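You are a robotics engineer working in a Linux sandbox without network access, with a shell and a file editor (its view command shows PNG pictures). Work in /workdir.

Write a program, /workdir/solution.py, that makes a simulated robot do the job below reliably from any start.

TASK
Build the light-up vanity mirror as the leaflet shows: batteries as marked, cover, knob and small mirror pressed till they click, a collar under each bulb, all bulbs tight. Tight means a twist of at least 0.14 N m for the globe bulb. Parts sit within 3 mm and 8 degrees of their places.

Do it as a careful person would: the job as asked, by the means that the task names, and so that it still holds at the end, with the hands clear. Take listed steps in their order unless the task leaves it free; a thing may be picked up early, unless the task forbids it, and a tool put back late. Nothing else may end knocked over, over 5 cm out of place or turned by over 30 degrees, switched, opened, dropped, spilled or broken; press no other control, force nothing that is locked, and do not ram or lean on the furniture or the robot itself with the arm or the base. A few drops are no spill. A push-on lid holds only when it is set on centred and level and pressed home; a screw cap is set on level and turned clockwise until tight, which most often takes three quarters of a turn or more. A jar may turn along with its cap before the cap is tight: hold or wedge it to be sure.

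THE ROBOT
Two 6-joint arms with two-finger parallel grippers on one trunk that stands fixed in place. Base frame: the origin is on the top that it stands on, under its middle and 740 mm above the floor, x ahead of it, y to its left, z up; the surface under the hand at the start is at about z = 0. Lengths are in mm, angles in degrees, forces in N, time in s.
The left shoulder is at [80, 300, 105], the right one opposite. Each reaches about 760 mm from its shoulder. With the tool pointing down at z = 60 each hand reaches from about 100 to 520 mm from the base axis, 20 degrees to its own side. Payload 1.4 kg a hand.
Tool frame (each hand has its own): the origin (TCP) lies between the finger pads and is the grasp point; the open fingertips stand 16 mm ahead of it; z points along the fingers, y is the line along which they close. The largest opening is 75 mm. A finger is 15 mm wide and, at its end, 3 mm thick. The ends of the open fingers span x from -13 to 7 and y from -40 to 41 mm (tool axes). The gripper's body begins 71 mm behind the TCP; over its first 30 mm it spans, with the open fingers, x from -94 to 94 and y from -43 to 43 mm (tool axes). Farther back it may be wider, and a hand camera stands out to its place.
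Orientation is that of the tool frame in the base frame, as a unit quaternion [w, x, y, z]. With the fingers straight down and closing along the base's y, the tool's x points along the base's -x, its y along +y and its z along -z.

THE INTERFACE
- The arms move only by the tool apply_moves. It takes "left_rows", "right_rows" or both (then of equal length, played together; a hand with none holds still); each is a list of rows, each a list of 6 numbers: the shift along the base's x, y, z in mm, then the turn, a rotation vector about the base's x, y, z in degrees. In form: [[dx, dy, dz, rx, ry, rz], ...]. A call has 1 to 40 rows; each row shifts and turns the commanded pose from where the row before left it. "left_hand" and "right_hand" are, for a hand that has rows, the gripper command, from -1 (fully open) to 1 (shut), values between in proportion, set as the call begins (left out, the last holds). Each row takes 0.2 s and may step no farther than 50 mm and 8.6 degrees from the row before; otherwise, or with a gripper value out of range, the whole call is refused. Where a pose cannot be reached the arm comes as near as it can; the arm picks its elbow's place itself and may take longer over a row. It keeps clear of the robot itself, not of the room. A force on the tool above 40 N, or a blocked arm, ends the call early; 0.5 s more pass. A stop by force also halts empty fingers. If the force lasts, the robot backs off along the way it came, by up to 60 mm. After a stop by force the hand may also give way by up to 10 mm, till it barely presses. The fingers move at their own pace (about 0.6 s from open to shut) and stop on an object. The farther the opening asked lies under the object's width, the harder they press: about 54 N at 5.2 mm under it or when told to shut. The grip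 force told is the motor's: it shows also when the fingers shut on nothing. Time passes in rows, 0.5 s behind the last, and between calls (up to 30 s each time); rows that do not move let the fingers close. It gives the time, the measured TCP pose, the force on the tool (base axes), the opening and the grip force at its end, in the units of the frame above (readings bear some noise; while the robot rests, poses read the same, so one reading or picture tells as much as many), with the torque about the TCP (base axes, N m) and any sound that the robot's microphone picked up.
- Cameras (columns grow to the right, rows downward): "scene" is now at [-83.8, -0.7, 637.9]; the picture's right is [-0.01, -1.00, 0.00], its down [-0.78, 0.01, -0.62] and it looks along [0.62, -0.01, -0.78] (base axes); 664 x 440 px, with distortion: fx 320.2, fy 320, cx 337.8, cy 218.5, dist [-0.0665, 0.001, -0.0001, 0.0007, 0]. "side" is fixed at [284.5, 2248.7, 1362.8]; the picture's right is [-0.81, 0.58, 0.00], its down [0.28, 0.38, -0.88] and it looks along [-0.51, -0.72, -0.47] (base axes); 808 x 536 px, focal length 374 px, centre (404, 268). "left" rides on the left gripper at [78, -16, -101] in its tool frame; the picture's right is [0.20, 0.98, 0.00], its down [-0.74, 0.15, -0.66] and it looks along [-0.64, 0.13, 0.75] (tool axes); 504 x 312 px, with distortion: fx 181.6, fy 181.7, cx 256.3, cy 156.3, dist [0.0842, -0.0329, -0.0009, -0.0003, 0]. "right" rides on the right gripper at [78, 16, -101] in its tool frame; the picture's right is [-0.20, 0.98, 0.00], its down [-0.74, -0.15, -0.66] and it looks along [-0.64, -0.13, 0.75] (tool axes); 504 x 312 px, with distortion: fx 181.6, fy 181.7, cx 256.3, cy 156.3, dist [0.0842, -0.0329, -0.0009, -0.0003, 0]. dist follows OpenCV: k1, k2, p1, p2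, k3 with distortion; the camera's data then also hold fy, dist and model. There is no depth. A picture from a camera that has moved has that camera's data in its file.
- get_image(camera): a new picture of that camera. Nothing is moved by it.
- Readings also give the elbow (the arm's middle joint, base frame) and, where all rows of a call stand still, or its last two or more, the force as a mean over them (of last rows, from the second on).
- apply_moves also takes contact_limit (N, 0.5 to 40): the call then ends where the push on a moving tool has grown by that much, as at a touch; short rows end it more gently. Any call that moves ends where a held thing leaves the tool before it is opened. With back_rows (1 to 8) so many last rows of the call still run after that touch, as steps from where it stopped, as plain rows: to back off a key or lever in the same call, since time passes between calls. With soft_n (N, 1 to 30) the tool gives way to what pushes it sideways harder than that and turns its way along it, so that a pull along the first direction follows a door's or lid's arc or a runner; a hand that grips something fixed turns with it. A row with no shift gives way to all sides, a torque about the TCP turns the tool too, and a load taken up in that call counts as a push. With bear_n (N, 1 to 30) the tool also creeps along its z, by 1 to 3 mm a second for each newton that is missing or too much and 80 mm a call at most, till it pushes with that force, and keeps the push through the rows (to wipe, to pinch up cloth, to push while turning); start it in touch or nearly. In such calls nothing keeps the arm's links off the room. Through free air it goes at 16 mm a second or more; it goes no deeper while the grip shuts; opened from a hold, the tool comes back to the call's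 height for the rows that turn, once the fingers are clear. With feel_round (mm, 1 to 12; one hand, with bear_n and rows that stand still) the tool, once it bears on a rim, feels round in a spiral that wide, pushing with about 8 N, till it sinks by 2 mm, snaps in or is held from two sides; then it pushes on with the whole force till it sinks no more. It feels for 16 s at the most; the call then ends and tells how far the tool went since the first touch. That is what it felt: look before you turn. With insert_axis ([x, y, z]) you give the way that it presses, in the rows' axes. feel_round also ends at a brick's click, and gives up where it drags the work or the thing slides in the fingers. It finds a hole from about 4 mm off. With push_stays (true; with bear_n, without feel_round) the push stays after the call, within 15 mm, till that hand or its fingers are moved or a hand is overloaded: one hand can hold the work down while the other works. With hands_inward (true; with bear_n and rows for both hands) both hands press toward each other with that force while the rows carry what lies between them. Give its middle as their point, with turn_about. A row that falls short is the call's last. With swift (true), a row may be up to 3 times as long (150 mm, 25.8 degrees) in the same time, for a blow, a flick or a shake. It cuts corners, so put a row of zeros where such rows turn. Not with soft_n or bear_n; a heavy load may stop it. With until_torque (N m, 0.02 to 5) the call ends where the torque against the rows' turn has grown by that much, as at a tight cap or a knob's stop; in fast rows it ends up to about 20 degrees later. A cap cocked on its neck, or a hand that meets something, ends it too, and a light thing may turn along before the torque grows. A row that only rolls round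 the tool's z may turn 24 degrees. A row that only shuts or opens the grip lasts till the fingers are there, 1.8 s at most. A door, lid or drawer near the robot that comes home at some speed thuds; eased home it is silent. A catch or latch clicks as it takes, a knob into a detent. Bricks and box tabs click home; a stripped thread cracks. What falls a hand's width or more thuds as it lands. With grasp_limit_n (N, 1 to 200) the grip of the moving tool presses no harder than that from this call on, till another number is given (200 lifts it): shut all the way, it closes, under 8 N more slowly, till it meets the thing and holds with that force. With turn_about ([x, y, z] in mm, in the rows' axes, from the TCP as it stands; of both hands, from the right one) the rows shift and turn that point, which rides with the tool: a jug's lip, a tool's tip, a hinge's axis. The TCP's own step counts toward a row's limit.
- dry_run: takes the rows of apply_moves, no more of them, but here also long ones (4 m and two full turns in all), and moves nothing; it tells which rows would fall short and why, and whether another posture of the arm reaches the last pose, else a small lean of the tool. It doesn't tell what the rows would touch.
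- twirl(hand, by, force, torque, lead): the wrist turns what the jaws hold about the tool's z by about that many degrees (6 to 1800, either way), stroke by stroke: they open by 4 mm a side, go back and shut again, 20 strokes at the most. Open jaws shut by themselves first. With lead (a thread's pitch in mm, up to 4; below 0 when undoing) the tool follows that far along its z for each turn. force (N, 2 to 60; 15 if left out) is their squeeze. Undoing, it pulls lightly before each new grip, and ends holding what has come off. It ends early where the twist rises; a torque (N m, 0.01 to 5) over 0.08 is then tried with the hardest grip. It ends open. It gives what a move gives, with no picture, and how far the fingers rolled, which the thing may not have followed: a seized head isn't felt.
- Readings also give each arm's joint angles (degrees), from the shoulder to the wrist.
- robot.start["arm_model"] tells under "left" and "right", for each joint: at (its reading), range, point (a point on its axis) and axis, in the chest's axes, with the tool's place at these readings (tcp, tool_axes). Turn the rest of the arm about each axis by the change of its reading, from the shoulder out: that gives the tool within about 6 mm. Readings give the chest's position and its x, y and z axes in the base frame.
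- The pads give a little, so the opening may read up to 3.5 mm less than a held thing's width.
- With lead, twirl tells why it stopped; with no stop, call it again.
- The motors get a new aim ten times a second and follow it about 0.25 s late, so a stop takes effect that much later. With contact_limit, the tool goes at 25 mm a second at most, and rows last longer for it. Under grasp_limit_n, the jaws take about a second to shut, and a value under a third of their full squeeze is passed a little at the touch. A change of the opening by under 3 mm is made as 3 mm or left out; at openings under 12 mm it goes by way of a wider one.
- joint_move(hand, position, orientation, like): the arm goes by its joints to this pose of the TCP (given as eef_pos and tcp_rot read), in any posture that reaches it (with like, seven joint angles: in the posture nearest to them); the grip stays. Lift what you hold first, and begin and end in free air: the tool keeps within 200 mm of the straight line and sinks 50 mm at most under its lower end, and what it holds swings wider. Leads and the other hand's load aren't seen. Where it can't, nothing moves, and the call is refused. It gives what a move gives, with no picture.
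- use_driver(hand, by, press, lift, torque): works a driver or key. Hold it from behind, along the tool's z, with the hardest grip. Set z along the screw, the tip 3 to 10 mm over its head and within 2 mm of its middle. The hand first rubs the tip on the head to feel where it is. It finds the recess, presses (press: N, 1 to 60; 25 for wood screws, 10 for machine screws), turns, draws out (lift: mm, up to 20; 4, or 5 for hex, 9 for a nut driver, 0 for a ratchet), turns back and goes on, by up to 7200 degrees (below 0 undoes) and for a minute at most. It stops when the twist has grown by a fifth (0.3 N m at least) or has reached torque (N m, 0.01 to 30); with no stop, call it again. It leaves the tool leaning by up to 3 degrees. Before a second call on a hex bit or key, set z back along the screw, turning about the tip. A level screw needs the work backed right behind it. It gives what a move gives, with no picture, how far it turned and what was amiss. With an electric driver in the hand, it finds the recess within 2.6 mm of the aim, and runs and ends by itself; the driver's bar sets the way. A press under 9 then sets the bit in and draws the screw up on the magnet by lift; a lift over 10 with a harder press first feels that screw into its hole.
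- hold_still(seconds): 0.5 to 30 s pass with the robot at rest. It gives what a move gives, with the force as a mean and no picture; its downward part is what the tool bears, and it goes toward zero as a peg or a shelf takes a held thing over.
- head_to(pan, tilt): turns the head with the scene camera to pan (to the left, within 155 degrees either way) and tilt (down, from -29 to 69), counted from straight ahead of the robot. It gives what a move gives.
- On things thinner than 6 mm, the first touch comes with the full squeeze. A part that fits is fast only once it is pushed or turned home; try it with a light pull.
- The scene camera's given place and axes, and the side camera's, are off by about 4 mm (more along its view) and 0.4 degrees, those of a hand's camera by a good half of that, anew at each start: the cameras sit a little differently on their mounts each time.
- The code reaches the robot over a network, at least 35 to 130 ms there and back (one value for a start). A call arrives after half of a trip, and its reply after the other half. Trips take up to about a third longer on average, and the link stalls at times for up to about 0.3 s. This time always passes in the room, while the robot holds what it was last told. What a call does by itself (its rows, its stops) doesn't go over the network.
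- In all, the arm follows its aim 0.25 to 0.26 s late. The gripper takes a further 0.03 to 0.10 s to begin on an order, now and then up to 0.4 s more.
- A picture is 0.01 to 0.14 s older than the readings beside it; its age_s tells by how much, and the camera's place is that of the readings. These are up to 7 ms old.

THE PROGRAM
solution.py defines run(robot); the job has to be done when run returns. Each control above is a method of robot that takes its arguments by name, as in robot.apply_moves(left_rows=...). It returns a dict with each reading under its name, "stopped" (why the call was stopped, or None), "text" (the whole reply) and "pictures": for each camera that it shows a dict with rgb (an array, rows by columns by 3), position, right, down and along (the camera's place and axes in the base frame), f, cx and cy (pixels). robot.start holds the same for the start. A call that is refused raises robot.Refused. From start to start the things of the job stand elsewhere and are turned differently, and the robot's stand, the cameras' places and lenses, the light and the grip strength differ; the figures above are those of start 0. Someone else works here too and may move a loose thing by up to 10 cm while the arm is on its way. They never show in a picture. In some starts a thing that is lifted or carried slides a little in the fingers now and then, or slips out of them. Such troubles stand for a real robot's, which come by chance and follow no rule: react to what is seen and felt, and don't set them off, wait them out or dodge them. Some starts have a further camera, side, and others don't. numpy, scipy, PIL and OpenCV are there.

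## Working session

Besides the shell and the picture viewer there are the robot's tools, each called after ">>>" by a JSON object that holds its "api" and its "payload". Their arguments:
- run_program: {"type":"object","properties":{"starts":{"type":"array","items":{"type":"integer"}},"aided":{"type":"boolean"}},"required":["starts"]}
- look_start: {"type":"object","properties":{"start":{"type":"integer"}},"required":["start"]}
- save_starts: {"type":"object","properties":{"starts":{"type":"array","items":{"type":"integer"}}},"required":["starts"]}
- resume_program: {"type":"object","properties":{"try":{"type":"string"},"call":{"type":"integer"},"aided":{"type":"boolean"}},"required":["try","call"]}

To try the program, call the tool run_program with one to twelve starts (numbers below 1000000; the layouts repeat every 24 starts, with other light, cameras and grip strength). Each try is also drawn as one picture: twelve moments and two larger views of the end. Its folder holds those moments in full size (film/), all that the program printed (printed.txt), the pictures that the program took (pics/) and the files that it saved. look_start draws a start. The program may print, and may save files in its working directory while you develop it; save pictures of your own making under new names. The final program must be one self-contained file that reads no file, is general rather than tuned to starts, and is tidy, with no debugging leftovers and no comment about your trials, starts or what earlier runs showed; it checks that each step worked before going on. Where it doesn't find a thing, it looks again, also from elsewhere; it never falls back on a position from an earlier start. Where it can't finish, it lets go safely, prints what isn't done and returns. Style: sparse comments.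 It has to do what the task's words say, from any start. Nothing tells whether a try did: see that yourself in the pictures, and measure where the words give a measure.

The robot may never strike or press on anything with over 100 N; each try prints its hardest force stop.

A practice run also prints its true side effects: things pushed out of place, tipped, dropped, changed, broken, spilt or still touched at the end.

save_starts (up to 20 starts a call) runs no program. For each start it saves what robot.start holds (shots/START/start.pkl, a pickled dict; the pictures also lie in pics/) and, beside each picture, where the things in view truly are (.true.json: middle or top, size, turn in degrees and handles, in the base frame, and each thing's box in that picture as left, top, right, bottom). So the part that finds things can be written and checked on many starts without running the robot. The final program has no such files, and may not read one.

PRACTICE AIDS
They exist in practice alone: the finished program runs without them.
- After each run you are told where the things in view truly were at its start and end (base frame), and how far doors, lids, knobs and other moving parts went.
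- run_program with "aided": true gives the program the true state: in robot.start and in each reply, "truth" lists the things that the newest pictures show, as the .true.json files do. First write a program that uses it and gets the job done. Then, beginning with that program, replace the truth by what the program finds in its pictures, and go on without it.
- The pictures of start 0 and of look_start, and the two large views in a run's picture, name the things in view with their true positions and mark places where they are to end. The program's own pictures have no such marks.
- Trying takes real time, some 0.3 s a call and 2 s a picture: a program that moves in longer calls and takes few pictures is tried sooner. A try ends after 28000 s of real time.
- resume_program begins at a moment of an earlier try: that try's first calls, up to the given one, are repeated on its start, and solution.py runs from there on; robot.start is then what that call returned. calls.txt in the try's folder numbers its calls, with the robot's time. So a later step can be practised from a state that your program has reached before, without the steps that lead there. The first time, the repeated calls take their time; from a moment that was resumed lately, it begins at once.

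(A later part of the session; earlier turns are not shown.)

>>> {"api": "run_program", "payload": {"starts": [48,50,53,54], "aided": true}}

```text
start 48: the simulator could not run this start; take another

start 50: the program ran to its end; ended at 2286 s after 1121 calls; force stops 0; side effects: none; picture: runs/035_start50/film.png
truly, at the start (base frame, mm): bulb collar middle [453.0, 72.0, 17.0], turned 171.0 degrees; bulb collar middle [250.0, -548.0, 17.0], turned -90.0 degrees; bulb collar middle [315.0, -547.0, 17.0], turned -150.0 degrees; bulb collar middle [527.0, -573.0, 17.0], turned -156.0 degrees; globe bulb middle [385.0, 97.0, 25.0], turned 37.0 degrees; globe bulb middle [481.0, 156.0, 25.0], turned 47.0 degrees; globe bulb middle [303.0, -423.0, 25.0], turned 12.0 degrees; globe bulb middle [452.0, -544.0, 25.0], turned -14.0 degrees; globe bulb middle [436.0, -426.0, 32.0], turned -59.0 degrees; battery middle [337.0, -715.0, 7.0], turned 178.0 degrees; battery middle [281.0, -623.0, 15.0], turned -90.0 degrees; battery middle [327.0, -623.0, 15.0], turned -90.0 degrees; battery cover middle [335.0, 163.0, 18.0], turned 0.0 degrees; dimmer knob middle [270.0, -683.0, 12.0], turned 156.0 degrees; magnifying mirror middle [462.0, -685.0, 12.0], turned 22.0 degrees; pink pyjama shorts middle [376.0, -834.0, 34.0], its own corners (two of the hem, then the upper outer ends) [[386.0, -788.0, 1.0], [257.0, -797.0, 1.0], [258.0, -901.0, 5.0], [406.0, -927.0, 2.0]], the middle of its top edge [300.0, -854.0, 1.0], 18% lying open
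truly, at the end (base frame, mm): bulb collar middle [370.0, -93.0, 39.0], turned 48.0 degrees; bulb collar middle [298.0, -92.0, 39.0], turned 142.0 degrees; bulb collar middle [440.0, -368.0, 39.0], turned 60.0 degrees; bulb collar middle [440.0, -93.0, 39.0], turned 173.0 degrees; globe bulb middle [370.0, -92.0, 65.0], turned 109.0 degrees; globe bulb middle [370.0, -368.0, 65.0], turned -117.0 degrees; globe bulb middle [441.0, -368.0, 65.0], turned -127.0 degrees; globe bulb middle [441.0, -92.0, 65.0], turned 177.0 degrees; battery cover middle [244.0, -198.0, 40.0], turned -90.0 degrees; mirror frame middle [344.0, -230.0, 29.0], turned -90.0 degrees; craft board middle [450.0, -230.0, 15.0], turned -90.0 degrees; leaflet middle [593.0, -230.0, 141.0], turned -90.0 degrees
trying again: the collar is gone
trying again: no collar could be taken
trying again: the collar is gone
trying again: the collar is gone
trying again: the collar is gone
trying again: no hold on the collar
trying again: the right arm was stopped: out of reach
trying again: the bulb lies otherwise
the mirror is built

start 53: the program ran to its end; ended at 2468 s after 1156 calls; force stops 0; side effects: none; picture: runs/035_start53/film.png
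truly, at the start (base frame, mm): bulb collar middle [181.0, 406.0, 13.0], turned -92.0 degrees; bulb collar middle [335.0, 338.0, 17.0], turned -90.0 degrees; bulb collar middle [420.0, 338.0, 17.0], turned -90.0 degrees; bulb collar middle [230.0, -264.0, 17.0], turned 2.0 degrees; bulb collar middle [315.0, -282.0, 17.0], turned -108.0 degrees; bulb collar middle [420.0, -298.0, 17.0], turned -90.0 degrees; globe bulb middle [250.0, 260.0, 44.0], turned -90.0 degrees; globe bulb middle [508.0, 319.0, 25.0], turned 57.0 degrees; globe bulb middle [417.0, 216.0, 32.0], turned -150.0 degrees; globe bulb middle [342.0, -175.0, 25.0], turned 177.0 degrees; globe bulb middle [488.0, -252.0, 25.0], turned 149.0 degrees; globe bulb middle [546.0, -388.0, 25.0], turned -91.0 degrees; battery middle [385.0, -471.0, 7.0], turned -174.0 degrees; battery middle [281.0, -373.0, 15.0], turned -90.0 degrees; battery middle [327.0, -373.0, 15.0], turned -90.0 degrees; battery cover middle [368.0, 436.0, 18.0], turned -154.0 degrees
truly, at the end (base frame, mm): bulb collar middle [300.0, 157.0, 39.0], turned -124.0 degrees; bulb collar middle [442.0, 157.0, 39.0], turned 179.0 degrees; bulb collar middle [371.0, 157.0, 39.0], turned -166.0 degrees; bulb collar middle [298.0, -118.0, 39.0], turned 121.0 degrees; bulb collar middle [369.0, -119.0, 39.0], turned 9.0 degrees; bulb collar middle [440.0, -119.0, 39.0], turned 0.0 degrees; globe bulb middle [442.0, 157.0, 65.0], turned 179.0 degrees; globe bulb middle [440.0, -119.0, 65.0], turned -104.0 degrees; globe bulb middle [371.0, 157.0, 65.0], turned 71.0 degrees; globe bulb middle [298.0, -118.0, 65.0], turned 156.0 degrees; globe bulb middle [300.0, 158.0, 65.0], turned 169.0 degrees; globe bulb middle [369.0, -119.0, 65.0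], turned -121.0 degrees; battery cover middle [244.0, 52.0, 40.0], turned 90.0 degrees; dimmer knob middle [244.0, -95.0, 39.0], turned 179.0 degrees; magnifying mirror middle [322.0, -43.0, 40.0], turned 73.0 degrees; pink pyjama shorts middle [376.0, -583.0, 33.0], its own corners (two of the hem, then the upper outer ends) [[386.0, -538.0, 1.0], [257.0, -547.0, 1.0], [258.0, -651.0, 6.0], [406.0, -677.0, 2.0]], the middle of its top edge [300.0, -604.0, 1.0], 18% lying open
trying again: the right arm was stopped: out of reach
trying again: no hold on the bulb
trying again: the right arm was stopped: out of reach
trying again: the bulb lies otherwise
trying again: the right arm was stopped: out of reach
trying again: the right arm was stopped: out of reach
trying again: no hold on the bulb
trying again: out of reach
trying again: the bulb is gone
the mirror is built

start 54: the program ran to its end; ended at 2267 s after 1129 calls; force stops 0; side effects: none; picture: runs/035_start54/film.png
truly, at the start (base frame, mm): bulb collar middle [230.0, 504.0, 17.0], turned 5.0 degrees; bulb collar middle [382.0, 480.0, 17.0], turned -25.0 degrees; bulb collar middle [501.0, 523.0, 17.0], turned -132.0 degrees; bulb collar middle [220.0, -152.0, 17.0], turned 9.0 degrees; bulb collar middle [238.0, -314.0, 9.0], turned 174.0 degrees; bulb collar middle [420.0, -148.0, 17.0], turned -90.0 degrees; globe bulb middle [157.0, 457.0, 17.0], turned -36.0 degrees; globe bulb middle [335.0, 410.0, 44.0], turned -90.0 degrees; globe bulb middle [482.0, 372.0, 24.0], turned -9.0 degrees; globe bulb middle [496.0, -167.0, 25.0], turned -100.0 degrees; globe bulb middle [176.0, 15.0, 17.0], turned 6.0 degrees; globe bulb middle [474.0, -98.0, 25.0], turned -162.0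 degrees; battery middle [312.0, -170.0, 15.0], turned 12.0 degrees; battery middle [319.0, -130.0, 15.0], turned -161.0 degrees; battery middle [369.0, -300.0, 7.0], turned -5.0 degrees; battery cover middle [335.0, 563.0, 18.0], turned 0.0 degrees
truly, at the end (base frame, mm): bulb collar middle [441.0, 308.0, 39.0], turned -147.0 degrees; bulb collar middle [441.0, 33.0, 39.0], turned 19.0 degrees; bulb collar middle [299.0, 308.0, 39.0], turned -103.0 degrees; bulb collar middle [370.0, 308.0, 39.0], turned 120.0 degrees; bulb collar middle [370.0, 32.0, 39.0], turned -95.0 degrees; bulb collar middle [300.0, 32.0, 39.0], turned -72.0 degrees; globe bulb middle [442.0, 33.0, 65.0], turned -150.0 degrees; globe bulb middle [441.0, 309.0, 65.0], turned 165.0 degrees; globe bulb middle [300.0, 32.0, 65.0], turned 50.0 degrees; globe bulb middle [299.0, 308.0, 65.0], turned 149.0 degrees; globe bulb middle [370.0, 308.0, 65.0], turned 140.0 degrees; globe bulb middle [371.0, 32.0, 65.0], turned -121.0 degrees; battery cover middle [244.0, 202.0, 40.0], turned -89.0 degrees; dimmer knob middle [245.0, 55.0, 39.0], turned -47.0 degrees; magnifying mirror middle [323.0, 108.0, 40.0], turned -95.0 degrees; pink pyjama shorts middle [376.0, -434.0, 33.0], its own corners (two of the hem, then the upper outer ends) [[386.0, -388.0, 1.0], [257.0, -397.0, 1.0], [258.0, -501.0, 5.0], [406.0, -527.0, 2.0]], the middle of its top edge [300.0, -454.0, 1.0], 18% lying open
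trying again: the battery is gone
trying again: no hold on the bulb
trying again: no hold on the bulb
trying again: no hold on the bulb
trying again: no hold on the bulb
trying again: no hold on the bulb
the mirror is built
```

```bash
cd /workdir; ls runs | tail -4; for s in 50 53 54; do echo "=== $s"; grep -E "screw|press|BUG|HOVER|END|DRAG|PRINT|call [0-9]+ apply" runs/035_start$s/log.txt | cut -c1-200; done
```

```text
035_start48
035_start50
035_start53
035_start54
=== 50
   call 92 apply_moves {'heard': 'snap'}
  press clicked 2 [-99.7 -28.1  37.4 -88.4   1.9]
   call 123 apply_moves {'heard': 'snap'}
  press clicked 2 [-100.3   31.3   37.9  -90.7    2.5]
   call 149 apply_moves {'heard': 'snap'}
  press clicked 2 [-99.7  91.3  37.8 -90.7  10.6]
   call 189 apply_moves {'heard': 'snap'}
  press clicked 3 tips
   call 217 apply_moves {'heard': 'snap'}
  press clicked 5 [ -98.5 -115.6   38.   105.7    1. ]
   call 244 apply_moves {'heard': 'snap'}
  press clicked 3 [-20.7 -61.2  40.   89.6   0.8]
PRINT trying again: the collar is gone
PRINT trying again: no collar could be taken
PRINT trying again: the collar is gone
PRINT trying again: the collar is gone
PRINT trying again: the collar is gone
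PRINT trying again: no hold on the collar
  screw True 1150 idle 0.02 4 1 8 8 5 6 27 49 44 true [97, 138, 66] y-34 t0
  screw True 1150 idle 0.04 8 4 10 9 8 8 26 30 25 true [97, -138, 66] y22 t0
  screw True 1150 idle 0.00 6 4 7 10 9 10 23 19 31 true [25, 139, 66] y-102 t0
   call 898 apply_moves {'right hand out of reach, approached as far as the arm can': "row 1 (row 1: the arm can't take that pose from this posture; short by 0.0 mm and 3.0 degrees)"}
PRINT trying again: the right arm was stopped: out of reach
  screw True 1220 idle -0.01 46 45 true [26, -138, 65] y-117 t0
PRINT trying again: the bulb lies otherwise
  screw True 1150 idle 0.05 3 6 11 7 8 5 27 27 32 true [-46, 138, 66] y-17 t0
  screw True 1150 idle 0.04 8 9 5 7 9 7 44 39 47 true [-46, -138, 66] y113 t0
PRINT the mirror is built
END call 1121 clock 2286.3 real 2768 cpu 141 MB 413
=== 53
   call 83 apply_moves {'heard': 'snap'}
  press clicked 2 [-98.9 -29.5  37.8 -89.    1.9]
   call 120 apply_moves {'heard': 'snap'}
  press clicked 2 [-100.3   31.1   36.3  -90.4    1.9]
   call 146 apply_moves {'heard': 'snap'}
  press clicked 2 [-99.8  91.1  38.6 -91.4   1.8]
   call 194 apply_moves {'heard': 'snap'}
  press clicked 3 tips
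   call 219 apply_moves {'heard': 'snap'}
  press clicked 2 [-100.  -115.5   38.6   74.8    0.2]
   call 246 apply_moves {'heard': 'snap'}
  press clicked 3 [-22.7 -60.8  39.5  60.6   0.8]
  screw True 1150 idle 0.02 10 8 3 8 6 6 30 35 44 true [97, 138, 66] y-29 t0
   call 488 apply_moves {'right hand out of reach, approached as far as the arm can': "row 1 (row 1: the arm can't take that pose from this posture; short by 0.0 mm and 4.0 degrees)"}
PRINT trying again: the right arm was stopped: out of reach
PRINT trying again: no hold on the bulb
   call 527 apply_moves {'right hand out of reach, approached as far as the arm can': "row 1 (row 1: the arm can't take that pose from this posture; short by 0.0 mm and 3.0 degrees)"}
PRINT trying again: the right arm was stopped: out of reach
PRINT trying again: the bulb lies otherwise
   call 572 apply_moves {'right hand out of reach, approached as far as the arm can': "row 4 (row 4: the arm would meet the robot's body; short by 5.0 mm and 0.0 degrees)"}
PRINT trying again: the right arm was stopped: out of reach
  screw True 1150 idle 0.04 7 7 10 10 8 5 30 42 34 true [97, -139, 66] y46 t0
  screw True 1150 idle 0.02 9 11 7 10 7 10 31 43 38 true [26, 138, 66] y-138 t0
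   call 799 apply_moves {'right hand out of reach, approached as far as the arm can': "row 1 (row 1: the arm can't take that pose from this posture; short by 0.0 mm and 4.0 degrees)"}
PRINT trying again: the right arm was stopped: out of reach
  screw True 1150 idle 0.05 10 8 4 11 7 4 29 39 44 true [25, -139, 66] y30 t0
  screw True 1150 idle 0.02 7 9 7 9 7 7 23 47 46 true [-45, 138, 66] y-38 t0
PRINT trying again: no hold on the bulb
PRINT trying again: out of reach
PRINT trying again: the bulb is gone
  screw True 1150 idle 0.05 8 7 6 6 10 7 29 41 41 true [-46, -138, 66] y-55 t0
PRINT the mirror is built
END call 1156 clock 2467.9 real 3195 cpu 357 MB 402
=== 54
PRINT trying again: the battery is gone
   call 106 apply_moves {'heard': 'snap'}
  press clicked 3 [-99.3 -26.8  38.7 -89.9  10.1]
   call 155 apply_moves {'heard': 'snap'}
  press clicked 3 [-99.7  33.   37.9 -90.9   3.6]
   call 201 apply_moves {'heard': 'snap'}
  press clicked 2 [-100.2   92.5   36.2  -90.7    1.6]
   call 239 apply_moves {'heard': 'snap'}
  press clicked 3 tips
   call 270 apply_moves {'heard': 'snap'}
  press clicked 3 [-100.5 -115.3   38.9   30.     0.2]
   call 298 apply_moves {'heard': 'snap'}
  press clicked 4 [-21.9 -62.5  42.  119.9   1. ]
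  screw True 1150 idle 0.04 11 9 10 7 5 7 25 23 34 true [97, 138, 66] y-45 t0
  screw True 1190 idle 0.03 4 7 6 4 7 3 5 28 18 23 23 true [97, -138, 66] y30 t0
PRINT trying again: no hold on the bulb
  screw True 1220 idle 0.02 6 6 11 11 7 5 28 34 20 22 26 true [26, 138, 66] y-67 t0
  screw True 1150 idle 0.03 7 8 8 4 8 4 30 30 34 true [26, -138, 66] y28 t0
  screw True 1150 idle 0.04 6 8 9 7 9 5 27 35 38 true [-46, 138, 66] y-59 t0
PRINT trying again: no hold on the bulb
PRINT trying again: no hold on the bulb
PRINT trying again: no hold on the bulb
PRINT trying again: no hold on the bulb
  screw True 1150 idle 0.05 7 9 9 6 7 7 37 31 33 true [-45, -138, 66] y-162 t0
PRINT the mirror is built
END call 1129 clock 2267.2 real 2931 cpu 175 MB 409
```

View /workdir/runs/035_start50/film.png

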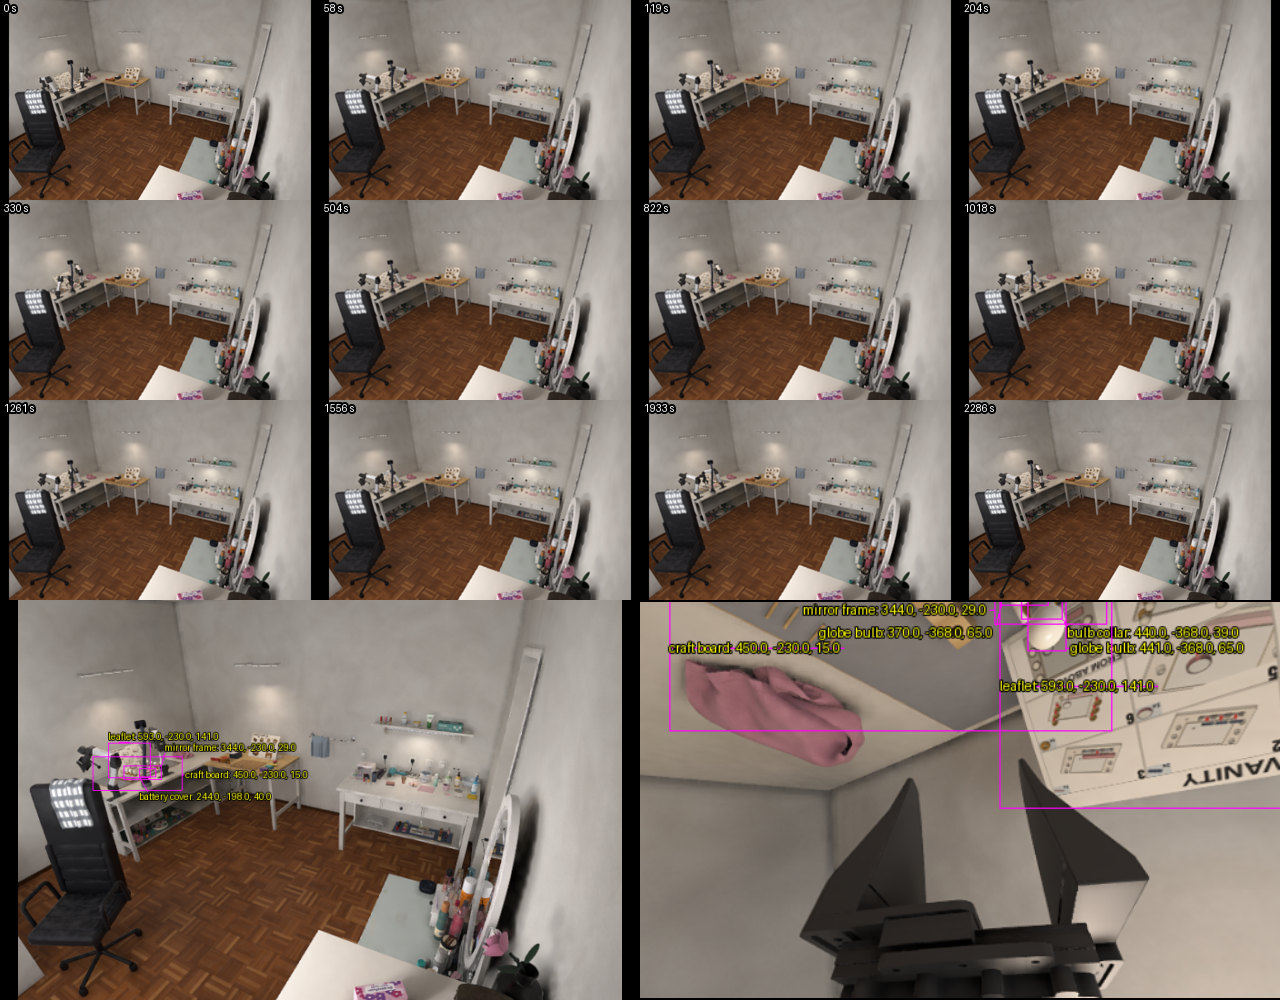

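```bash
cd /workdir; ls -la runs/035_start5*/log.txt runs/035_start48; grep -n -B7 -A3 "no hold" runs/035_start54/log.txt | grep -v resync | cut -c1-190
```

```text
-rw-r--r-- 1 agent agent 23236 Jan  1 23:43 runs/035_start50/log.txt
-rw-r--r-- 1 agent agent 24737 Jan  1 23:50 runs/035_start53/log.txt
-rw-r--r-- 1 agent agent 23050 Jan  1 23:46 runs/035_start54/log.txt

runs/035_start48:
total 3064
drwxr-xr-x  4 agent agent    4096 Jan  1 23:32 .
drwxr-xr-x 64 agent agent    4096 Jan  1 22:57 ..
drwxr-xr-x  2 agent agent   90112 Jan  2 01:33 .link
-rw-r--r--  1 agent agent   51421 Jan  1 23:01 109.state
-rw-r--r--  1 agent agent   52385 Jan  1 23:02 154.state
-rw-r--r--  1 agent agent   52525 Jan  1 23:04 202.state
-rw-r--r--  1 agent agent   53555 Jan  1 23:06 257.state
-rw-r--r--  1 agent agent   54876 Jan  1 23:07 288.state
-rw-r--r--  1 agent agent   54877 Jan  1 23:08 319.state
-rw-r--r--  1 agent agent   56519 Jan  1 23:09 345.state
-rw-r--r--  1 agent agent   57418 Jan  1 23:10 370.state
-rw-r--r--  1 agent agent   58741 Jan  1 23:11 395.state
-rw-r--r--  1 agent agent   60061 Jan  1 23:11 425.state
-rw-r--r--  1 agent agent   61029 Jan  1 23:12 453.state
-rw-r--r--  1 agent agent   61653 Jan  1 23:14 501.state
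-rw-r--r--  1 agent agent   62931 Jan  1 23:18 576.state
-rw-r--r--  1 agent agent   63821 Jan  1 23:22 656.state
-rw-r--r--  1 agent agent   51755 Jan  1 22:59 67.state
-rw-r--r--  1 agent agent   64506 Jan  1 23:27 754.state
-rw-r--r--  1 agent agent   65400 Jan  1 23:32 850.state
-rw-r--r--  1 agent agent   35029 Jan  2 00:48 log.txt
drwxr-xr-x  2 agent agent   28672 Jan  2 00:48 pics
-rw-r--r--  1 agent agent     520 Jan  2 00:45 printed.txt
-rw-r--r--  1 agent agent  108706 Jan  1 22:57 solution.py
-rw-r--r--  1 agent agent 1827299 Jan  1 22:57 start.pkl
207-  screw True 1190 idle 0.03 4 7 6 4 7 3 5 28 18 23 23 true [97, -138, 66] y30 t0
208-== seat 14 bulb call 628 clock 1156.3 frame [336.1 172.   -0.3]
209-RELAY bulb left cost 48 spread 24 tilts 14 0 [133.3 191.9  29.2 -98.5  72.6] -> [-104.2  360.9   28. ] 5s call 628
211-  spot 632 0.79 [136.9 203.9  25.3] t73 true [138, 202, 24] y-9 t74
212-  spot 634 0.74 [136.8 203.2  25.5] t73 true [138, 202, 24] y-9 t74
213-  shut 12.4 z 28.1 [-0.7 -0.2  0.2]
214:PRINT trying again: no hold on the bulb
216-SCAN 96 call 649 bul73(136,190,29)
217-RELAY bulb left cost 31 spread 60 tilts 0 0 [-177.6 -146.1   20.6  133.9   73.9] -> [-102.5  360.5   28. ] 12s call 649
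--
275-  screw True 1150 idle 0.04 6 8 9 7 9 5 27 35 38 true [-46, 138, 66] y-59 t0
276-== seat 17 bulb call 948 clock 1889.2 frame [335.1 173.1  -0. ]
277-RELAY bulb left cost 51 spread 24 tilts 0 0 [137.1 189.6  29.4 -95.4  73.6] -> [-101.7  360.3   28. ] 8s call 948
279-  spot 952 0.78 [137.9 203.   26.5] t72 true [138, 203, 24] y-8 t74
280-  spot 954 0.73 [137.6 202.8  25.4] t73 true [138, 203, 24] y-8 t74
281-  shut 12.8 z 27.2 [-0.8 -0.1 -2.8]
282:PRINT trying again: no hold on the bulb
284-SCAN 95 call 969 bul81(137,190,30)
285-RELAY bulb left cost 54 spread 24 tilts 21 15 [136.7 189.8  29.6 -95.6  73.5] -> [-241.5  420.    20. ] 8s call 969
286-  spot 973 0.78 [138.1 202.2  24.9] t73 true [138, 202, 24] y-8 t74
287-  spot 975 0.76 [137.6 202.6  25.2] t73 true [138, 202, 24] y-8 t74
288-  shut 12.6 z 28.7 [0.5 0.7 1.5]
289:PRINT trying again: no hold on the bulb
290-SCAN 95 call 990 bul82(138,190,30)
291-RELAY bulb left cost 51 spread 24 tilts 0 0 [137.7 189.8  29.7 -93.8  74.3] -> [-61.  320.4  28. ] 8s call 990
292-  spot 994 0.81 [139.  201.3  25. ] t72 true [138, 202, 24] y-7 t74
293-  spot 996 0.77 [138.9 202.5  25.2] t73 true [138, 202, 24] y-7 t74
294-  shut 12.8 z 28.6 [-2.8 -1.  -1.7]
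295:PRINT trying again: no hold on the bulb
296-SCAN 95 call 1011 bul78(137,189,29)
297-RELAY bulb left cost 55 spread 24 tilts 29 0 [137.1 189.5  29.4 -93.6  74.2] -> [-101.2  360.2   28. ] 8s call 1011
298-  spot 1015 0.76 [137.7 201.6  25. ] t73 true [137, 202, 24] y-5 t74
299-  spot 1017 0.78 [136.9 202.   25.4] t73 true [137, 202, 24] y-5 t74
300-  shut 12.8 z 29.7 [-0.1 -0.6  1. ]
301:PRINT trying again: no hold on the bulb
302-SCAN 96 call 1032 bul75(138,196,29)
303-RELAY bulb left cost 56 spread 49 tilts 29 0 [137.9 196.2  28.9 -91.6  73.3] -> [-241.1  419.9   20. ] 7s call 1032
304-  spot 1036 0.77 [138.6 208.2  24.8] t73 true [138, 209, 25] y-10 t74
```

```bash
cd /workdir; awk '/collar is gone/&&!f{f=1;for(i=NR-6;i<NR;i++)print a[i]} {a[NR]=$0} f&&n++<60' runs/035_start50/log.txt | grep -v -E "resync|peck|  go" | cut -c1-260; head -1 runs/035_start50/log.txt
```

```text
  confirm 380 True 0.69 [ 0.3 -0.5 -0.3] 1.7 true [-46, 138, 39] y142 t0
== seat 11 collar call 380 clock 620.8 frame [ 333.  -229.     0.2]
PLAN collar right cost 64 spread 64 tilts 39 38 [-250.6  231.2    9.2   -3.3    0.8] -> [ -45. -138.   39.] 1s call 380
  spot 385 0.56 [-254.   230.5    8.2] t1 true [-252, 233, 9] y-38 t0
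  spot 387 0.13 [-239.   225.6   15.8] t5 true [-252, 233, 9] y-38 t0
PRINT trying again: the collar is gone
SCAN 86 call 400 bul62(-212,218,20) col34(-255,225,8)
PRINT trying again: no collar could be taken
PLAN collar right cost 110 spread 64 tilts 38 38 [-255.2  224.7    9.2   -0.1    1. ] -> [ -45. -138.   39.] 1s call 407
  spot 412 0.63 [-254.4  231.9    8.2] t1 true [-252, 233, 9] y-38 t0
  spot 414 0.11 [-251.1  231.8   10. ] t0 true [-252, 233, 9] y-38 t0
PRINT trying again: the collar is gone
SCAN 86 call 427 col60(-252,232,9) bul53(-212,218,21)
PLAN collar right cost 74 spread 64 tilts 38 38 [-252.2  232.     9.3    0.4    1.2] -> [ -45. -138.   39.] 1s call 427
  spot 432 0.61 [-254.2  231.5    8.8] t1 true [-252, 233, 9] y-38 t0
  spot 434 0.13 [-251.9  231.5   10. ] t1 true [-252, 233, 9] y-38 t0
PRINT trying again: the collar is gone
SCAN 86 call 447 col71(-252,232,9) bul69(-212,218,20)
PLAN collar right cost 75 spread 64 tilts 38 38 [-252.1  232.2    9.2   -0.     0.8] -> [ -45. -138.   39.] 1s call 447
  spot 452 0.65 [-254.3  231.7    8.4] t1 true [-252, 233, 9] y-38 t0
  spot 454 0.14 [-251.3  231.3   10. ] t1 true [-252, 233, 9] y-38 t0
PRINT trying again: the collar is gone
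SCAN 86 call 467 col76(-252,232,9) bul63(-212,218,19)
SCAN 955 call 498 bul75(30,320,28) bul69(129,378,28) col67(-251,233,9) bul67(90,-187,42) bul62(-54,-196,29) bul61(95,-311,31)
PLAN collar right cost 41 spread 64 tilts 20 20 [-250.9  233.2    9.1   -0.6    0.5] -> [ -45. -138.   39.] 1s call 498
  spot 502 0.70 [-250.9  232.     3.4] t4 true [-252, 233, 9] y-38 t0
  spot 504 0.62 [-250.5  232.4    8.5] t2 true [-252, 233, 9] y-38 t0
  shut 48.8 z 18.6 [2.1 3.6 2.5]
PRINT trying again: no hold on the collar
SCAN 87 call 523 col73(-259,239,9) bul54(-223,202,24)
PLAN collar right cost 137 spread 64 tilts 30 30 [-259.   238.7    9.3    0.7    0.3] -> [ -45. -138.   39.] 1s call 523
  spot 528 0.47 [-259.   238.4    9.1] t0 true [-259, 239, 9] y-31 t0
  spot 530 0.52 [-258.1  238.3    8.1] t1 true [-259, 239, 9] y-31 t0
  shut 43.5 z 17.8 [-1.   0.4  0.7]
  weigh 535 [-0.2  0.3 -1.4 -0.2 -4.9 -0.1] 0.64 42.9
  sight 537 [ -47.3 -136.    80.2] lean 4.4 true [-48, -136, 77] y-107 t3 | 66/89 0.64
  sight 539 [ -46.1 -140.    67.9] lean 3.3 true [-46, -140, 64] y-107 t1 | 68/86 0.71
  sight 543 [ -44.9 -137.1   40.3] lean 6.2 true [-45, -138, 39] y-108 t1 | 69/94 0.60
  confirm 548 True 0.64 [-0.   0.7 -0.6] 4.2 true [-45, -137, 39] y-108 t0
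== seat 12 bulb call 548 clock 979.1 frame [ 333.3 -229.8    0.1] [[29, 24, 27, 58, 48, 40], [-9, -9, 0, -2, 4, -7]] [[20, 34, 26, 52, 44, 41], [5, -7, -17, 9, -9, 8]]
PLAN bulb right cost 22 spread 60 tilts 12 35 [  90.8 -186.1   42.1  104.6   46. ] -> [ 97. 138.  78.] 1s call 548
  spot 552 0.72 [  90.1 -196.4   35.1] t45 true [91, -196, 32] y-60 t47
  spot 554 0.72 [  90.1 -196.8   34.5] t44 true [91, -196, 32] y-60 t47
  shut 39.0 z 45.5 [ 0.2  0.7 -0.1]
  weigh 559 [ 0.9  0.2 -1.8  0.8  1.4 -0.2] 0.64 38.9
  sight 561 [ 99.2 138.1 101.9] lean 0.6 true [99, 138, 102] y176 t2 | 63/92 0.57
  sight 563 [ 96.5 138.8  87.4] lean 2.7 true [97, 139, 87] y177 t3 | 51/88 0.60
  sight 571 [ 96.8 138.2  73.6] lean 1.0 true [97, 138, 73] y177 t0 | 38/64 0.54
  confirm 576 True 0.68 [ 1.1 -0.4  0.1] 3.4 true [97, 138, 73] y177 t0
  screw True 1150 idle 0.02 4 1 8 8 5 6 27 49 44 true [97, 138, 66] y-34 t0
MB 413
== seat 13 bulb call 626 clock 1159.5 frame [ 333.9 -229.7    0.1]
RELAY bulb right cost 35 spread 60 tilts 13 14 [  95.2 -311.2   31.2  164.9   72.7] -> [-218.6 -300.5   20. ] 14s call 626
  spot 630 0.68 [ 107.  -314.7   25.9] t73 true [107, -314, 25] y-15 t74
  spot 632 0.68 [ 107.5 -313.7   25.2] t74 true [107, -314, 25] y-15 t74
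  shut 39.2 z 31.5 [-0.8  0.2 -1.2]
SCAN 812 call 67 cov90(-11,394,18) kno85(-75,-454,10) bul79(128,378,29) bul78(30,320,30) bul77(-54,-196,30) col73(-39,331,17) col72(183,-344,16) bat71(-64,-393,15) bat70(-8,-486,5) bat69(-18,-393,15) col69(-30,-318,17) col67(-95,-318,18) bul67(-211,218,21) bul65(95,-312,28) col63(-252,232,9) sma51(119,-459,7) bul47(91,-187,40) col28(106,308,16)
```

```bash
cd /workdir; grep -n -B6 -A2 "PRINT trying" runs/035_start53/log.txt | grep -v -E "peck|  go " | cut -c1-200
```

```text
178-  screw True 1150 idle 0.02 10 8 3 8 6 6 30 35 44 true [97, 138, 66] y-29 t0
179-MB 402
180-== seat 13 bulb call 484 clock 824.7 frame [330.2  18.5  -0.3]
181-PLAN bulb right cost 34 spread 60 tilts 18 55 [ 201.2 -394.9   31.5   90.4   72.6] -> [  97. -138.   78.] 1s call 484
182-  resync right [-0.4 -0.4  0.3 -0.2  0.1  0.2] lead [-0.   0.3 -0.4 -0.3 -0.1  0.1] 0.7s
183-   call 488 apply_moves {'right hand out of reach, approached as far as the arm can': "row 1 (row 1: the arm can't take that pose from this posture; short by 0.0 mm and 4.0 degrees)"}
184:PRINT trying again: the right arm was stopped: out of reach
185-  resync right [ -0.5   2.4 -10.4   1.6  -0.    0.1] lead [ 0.2  0.9  0.1  3.8 -0.  -0. ] 0.9s
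186-RELAY bulb right cost 42 spread 24 tilts 1 0 [   9.7 -195.    28.5   -3.3   72.8] -> [ -39.2 -378.8   28. ] 9s call 495
187-  spot 500 0.61 [  -1.4 -194.9   24. ] t73 true [-3, -195, 25] y177 t74
188-  spot 502 0.25 [  -2.5 -194.9   24.4] t74 true [-3, -195, 25] y177 t74
189:PRINT trying again: no hold on the bulb
190-SCAN 112 call 524 bul73(5,-196,29) bul48(152,-278,30)
191-PLAN bulb right cost 35 spread 60 tilts 18 55 [ 200.1 -395.4   31.5   90.3   72.6] -> [  97. -138.   78.] 1s call 524
192-   call 527 apply_moves {'right hand out of reach, approached as far as the arm can': "row 1 (row 1: the arm can't take that pose from this posture; short by 0.0 mm and 3.0 degrees)"}
193:PRINT trying again: the right arm was stopped: out of reach
194-  resync right [-0.5  1.7 -7.6  0.6 -0.1  0. ] lead [ 0.4  1.4 -1.4  3.7  0.   0. ] 0.9s
195-RELAY bulb right cost 31 spread 60 tilts 14 0 [ 152.3 -277.8   29.8  158.8   72.1] -> [ -40.4 -379.    28. ] 10s call 534
196-  spot 539 0.73 [ 143.7 -270.1   23.8] t73 true [143, -272, 25] y149 t74
197:PRINT trying again: the bulb lies otherwise
198-  resync left [ 0.3 -0.1  0.4 -0.2 -0.1  0.3] lead [ 0.5 -0.2  0.2 -0.4  0.1  0.4] 1.0s
199-RELAY bulb left cost 39 spread 60 tilts 12 19 [ 71.2 187.6  41.6 -74.1  49. ] -> [-220.6 -139.2   20. ] 19s call 546
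--
203-  weigh 557 [ 0.1 -0.   0.6  0.3 -1.8  0.2] 0.51 39.0
204-  weigh 559 [-0.4  0.3  1.9  0.  -0.8 -0.3] 0.51 39.0
205-PLAN bulb right cost 33 spread 60 tilts 23 50 [-220.7 -139.3   20.   154.    73.5] -> [  97. -138.   78.] 1s call 564
206-  spot 569 0.70 [-222.2 -149.7   15.9] t73 true [-222, -149, 16] y24 t74
207-  spot 571 0.80 [-222.3 -149.8   16.4] t74 true [-222, -149, 16] y24 t74
208-   call 572 apply_moves {'right hand out of reach, approached as far as the arm can': "row 4 (row 4: the arm would meet the robot's body; short by 5.0 mm and 0.0 degrees)"}
209:PRINT trying again: the right arm was stopped: out of reach
210-  resync right [ 0.2 -0.9 -0.7  0.5 -0.1 -0.2] lead [-0.1 -0.6 -0.5  0.6 -0.1 -0. ] 0.8s
211-SCAN 947 call 616 bul67(153,-277,30) bul67(156,289,28) bul66(201,-395,30) bul65(5,-196,29) bul58(-222,-137,20)
--
247-  resync left [ 0.5 -0.5  0.5  0.1 -0.1 -0.1] lead [-0.2  0.1 -0.2  0.   0.1 -0.4] 0.8s
248-  screw True 1150 idle 0.02 9 11 7 10 7 10 31 43 38 true [26, 138, 66] y-138 t0
249-== seat 15 bulb call 795 clock 1579.0 frame [330.7  18.8  -0.3]
250-RELAY bulb right cost 35 spread 60 tilts 0 0 [ 153.5 -276.7   29.5  -30.4   73.8] -> [ -39.4 -379.1   28. ] 19s call 795
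251-  resync right [-0.1 -0.4  0.4  0.3 -0.4  0.1] lead [ 0.2 -0.4  0.5  0.1 -0.6 -0. ] 0.7s
252-   call 799 apply_moves {'right hand out of reach, approached as far as the arm can': "row 1 (row 1: the arm can't take that pose from this posture; short by 0.0 mm and 4.0 degrees)"}
253:PRINT trying again: the right arm was stopped: out of reach
254-PLAN bulb right cost 39 spread 60 tilts 18 55 [ 201.6 -393.9   30.1   90.    73. ] -> [  26. -138.   78.] 28s call 805
255-  resync right [-0.4 -0.2  0.2 -0.1 -0.  -0.3] lead [-0.  -0.4  0.5 -0.7 -0.5 -0.1] 0.8s
--
286-  screw True 1150 idle 0.02 7 9 7 9 7 7 23 47 46 true [-45, 138, 66] y-38 t0
287-== seat 17 bulb call 978 clock 2066.9 frame [329.6  18.3  -0.3]
288-RELAY bulb right cost 98 spread 24 tilts 29 0 [   6.1 -195.1   29.3   -0.5   73.2] -> [  21.6 -338.4   28. ] 10s call 978
289-  resync right [-0.2 -0.4  0.5  0.2  0.2 -0.2] lead [ 0.  -0.3  0.   0.4  0.3 -0.3] 0.7s
290-  spot 983 0.65 [  -5.6 -194.8   24. ] t73 true [-8, -196, 24] y144 t74
291-  spot 985 0.36 [  -5.5 -195.5   24. ] t73 true [-8, -196, 24] y144 t74
292:PRINT trying again: no hold on the bulb
293-  resync left [ 0.5 -0.1  0.1 -0.1  0.   0.1] lead [-0.  -0.4  0.3 -0.6 -0.1 -0. ] 0.7s
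294-SCAN 113 call 1007 bul75(3,-190,29)
295-RELAY bulb right cost 81 spread 49 tilts 33 15 [   3.5 -190.1   28.9   -0.    73.3] -> [ -38.5 -378.7   28. ] 11s call 1007
296-  spot 1011 0.84 [  -7.5 -188.1   22.2] t72 true [-10, -191, 25] y105 t74
297-  spot 1013 0.71 [  -7.9 -189.1   24. ] t74 true [-10, -191, 25] y105 t74
298-  shut 38.2 z 39.8 [-1.3  1.1  1.3]
299-  weigh 1018 [-0.6 -0.3 -0.8  1.2  0.5  1.1] 0.21 38.0
300-  weigh 1020 [  6.3  -1.2   7.1 -93.2 -10.  -12.8] 0.51 38.0
301:PRINT trying again: out of reach
302-SCAN 113 call 1039 bul76(-12,-191,30)
303-RELAY bulb right cost 68 spread 49 tilts 33 15 [ -11.8 -190.9   29.7   32.2   73.3] -> [ -38.2 -378.8   28. ] 10s call 1039
304-  resync right [-0.2 -0.1  0.2 -0.4 -0.  -0.1] lead [-0.4 -0.4  0.4 -0.9 -0.  -2.4] 13.4s
305-  spot 1043 0.83 [ -22.  -195.1   22.6] t73 true [-24, -198, 25] y140 t74
306-  spot 1045 0.41 [ -22.2 -196.5   24.8] t73 true [-24, -198, 25] y140 t74
307:PRINT trying again: the bulb is gone
308-  resync left [ 0.4 -0.2  0.4 -0.1 -0.1  0.3] lead [ 0.  -0.3  0.1 -0.3  0.4  0.3] 0.9s
309-SCAN 115 call 1059 bul76(-12,-191,29)
```

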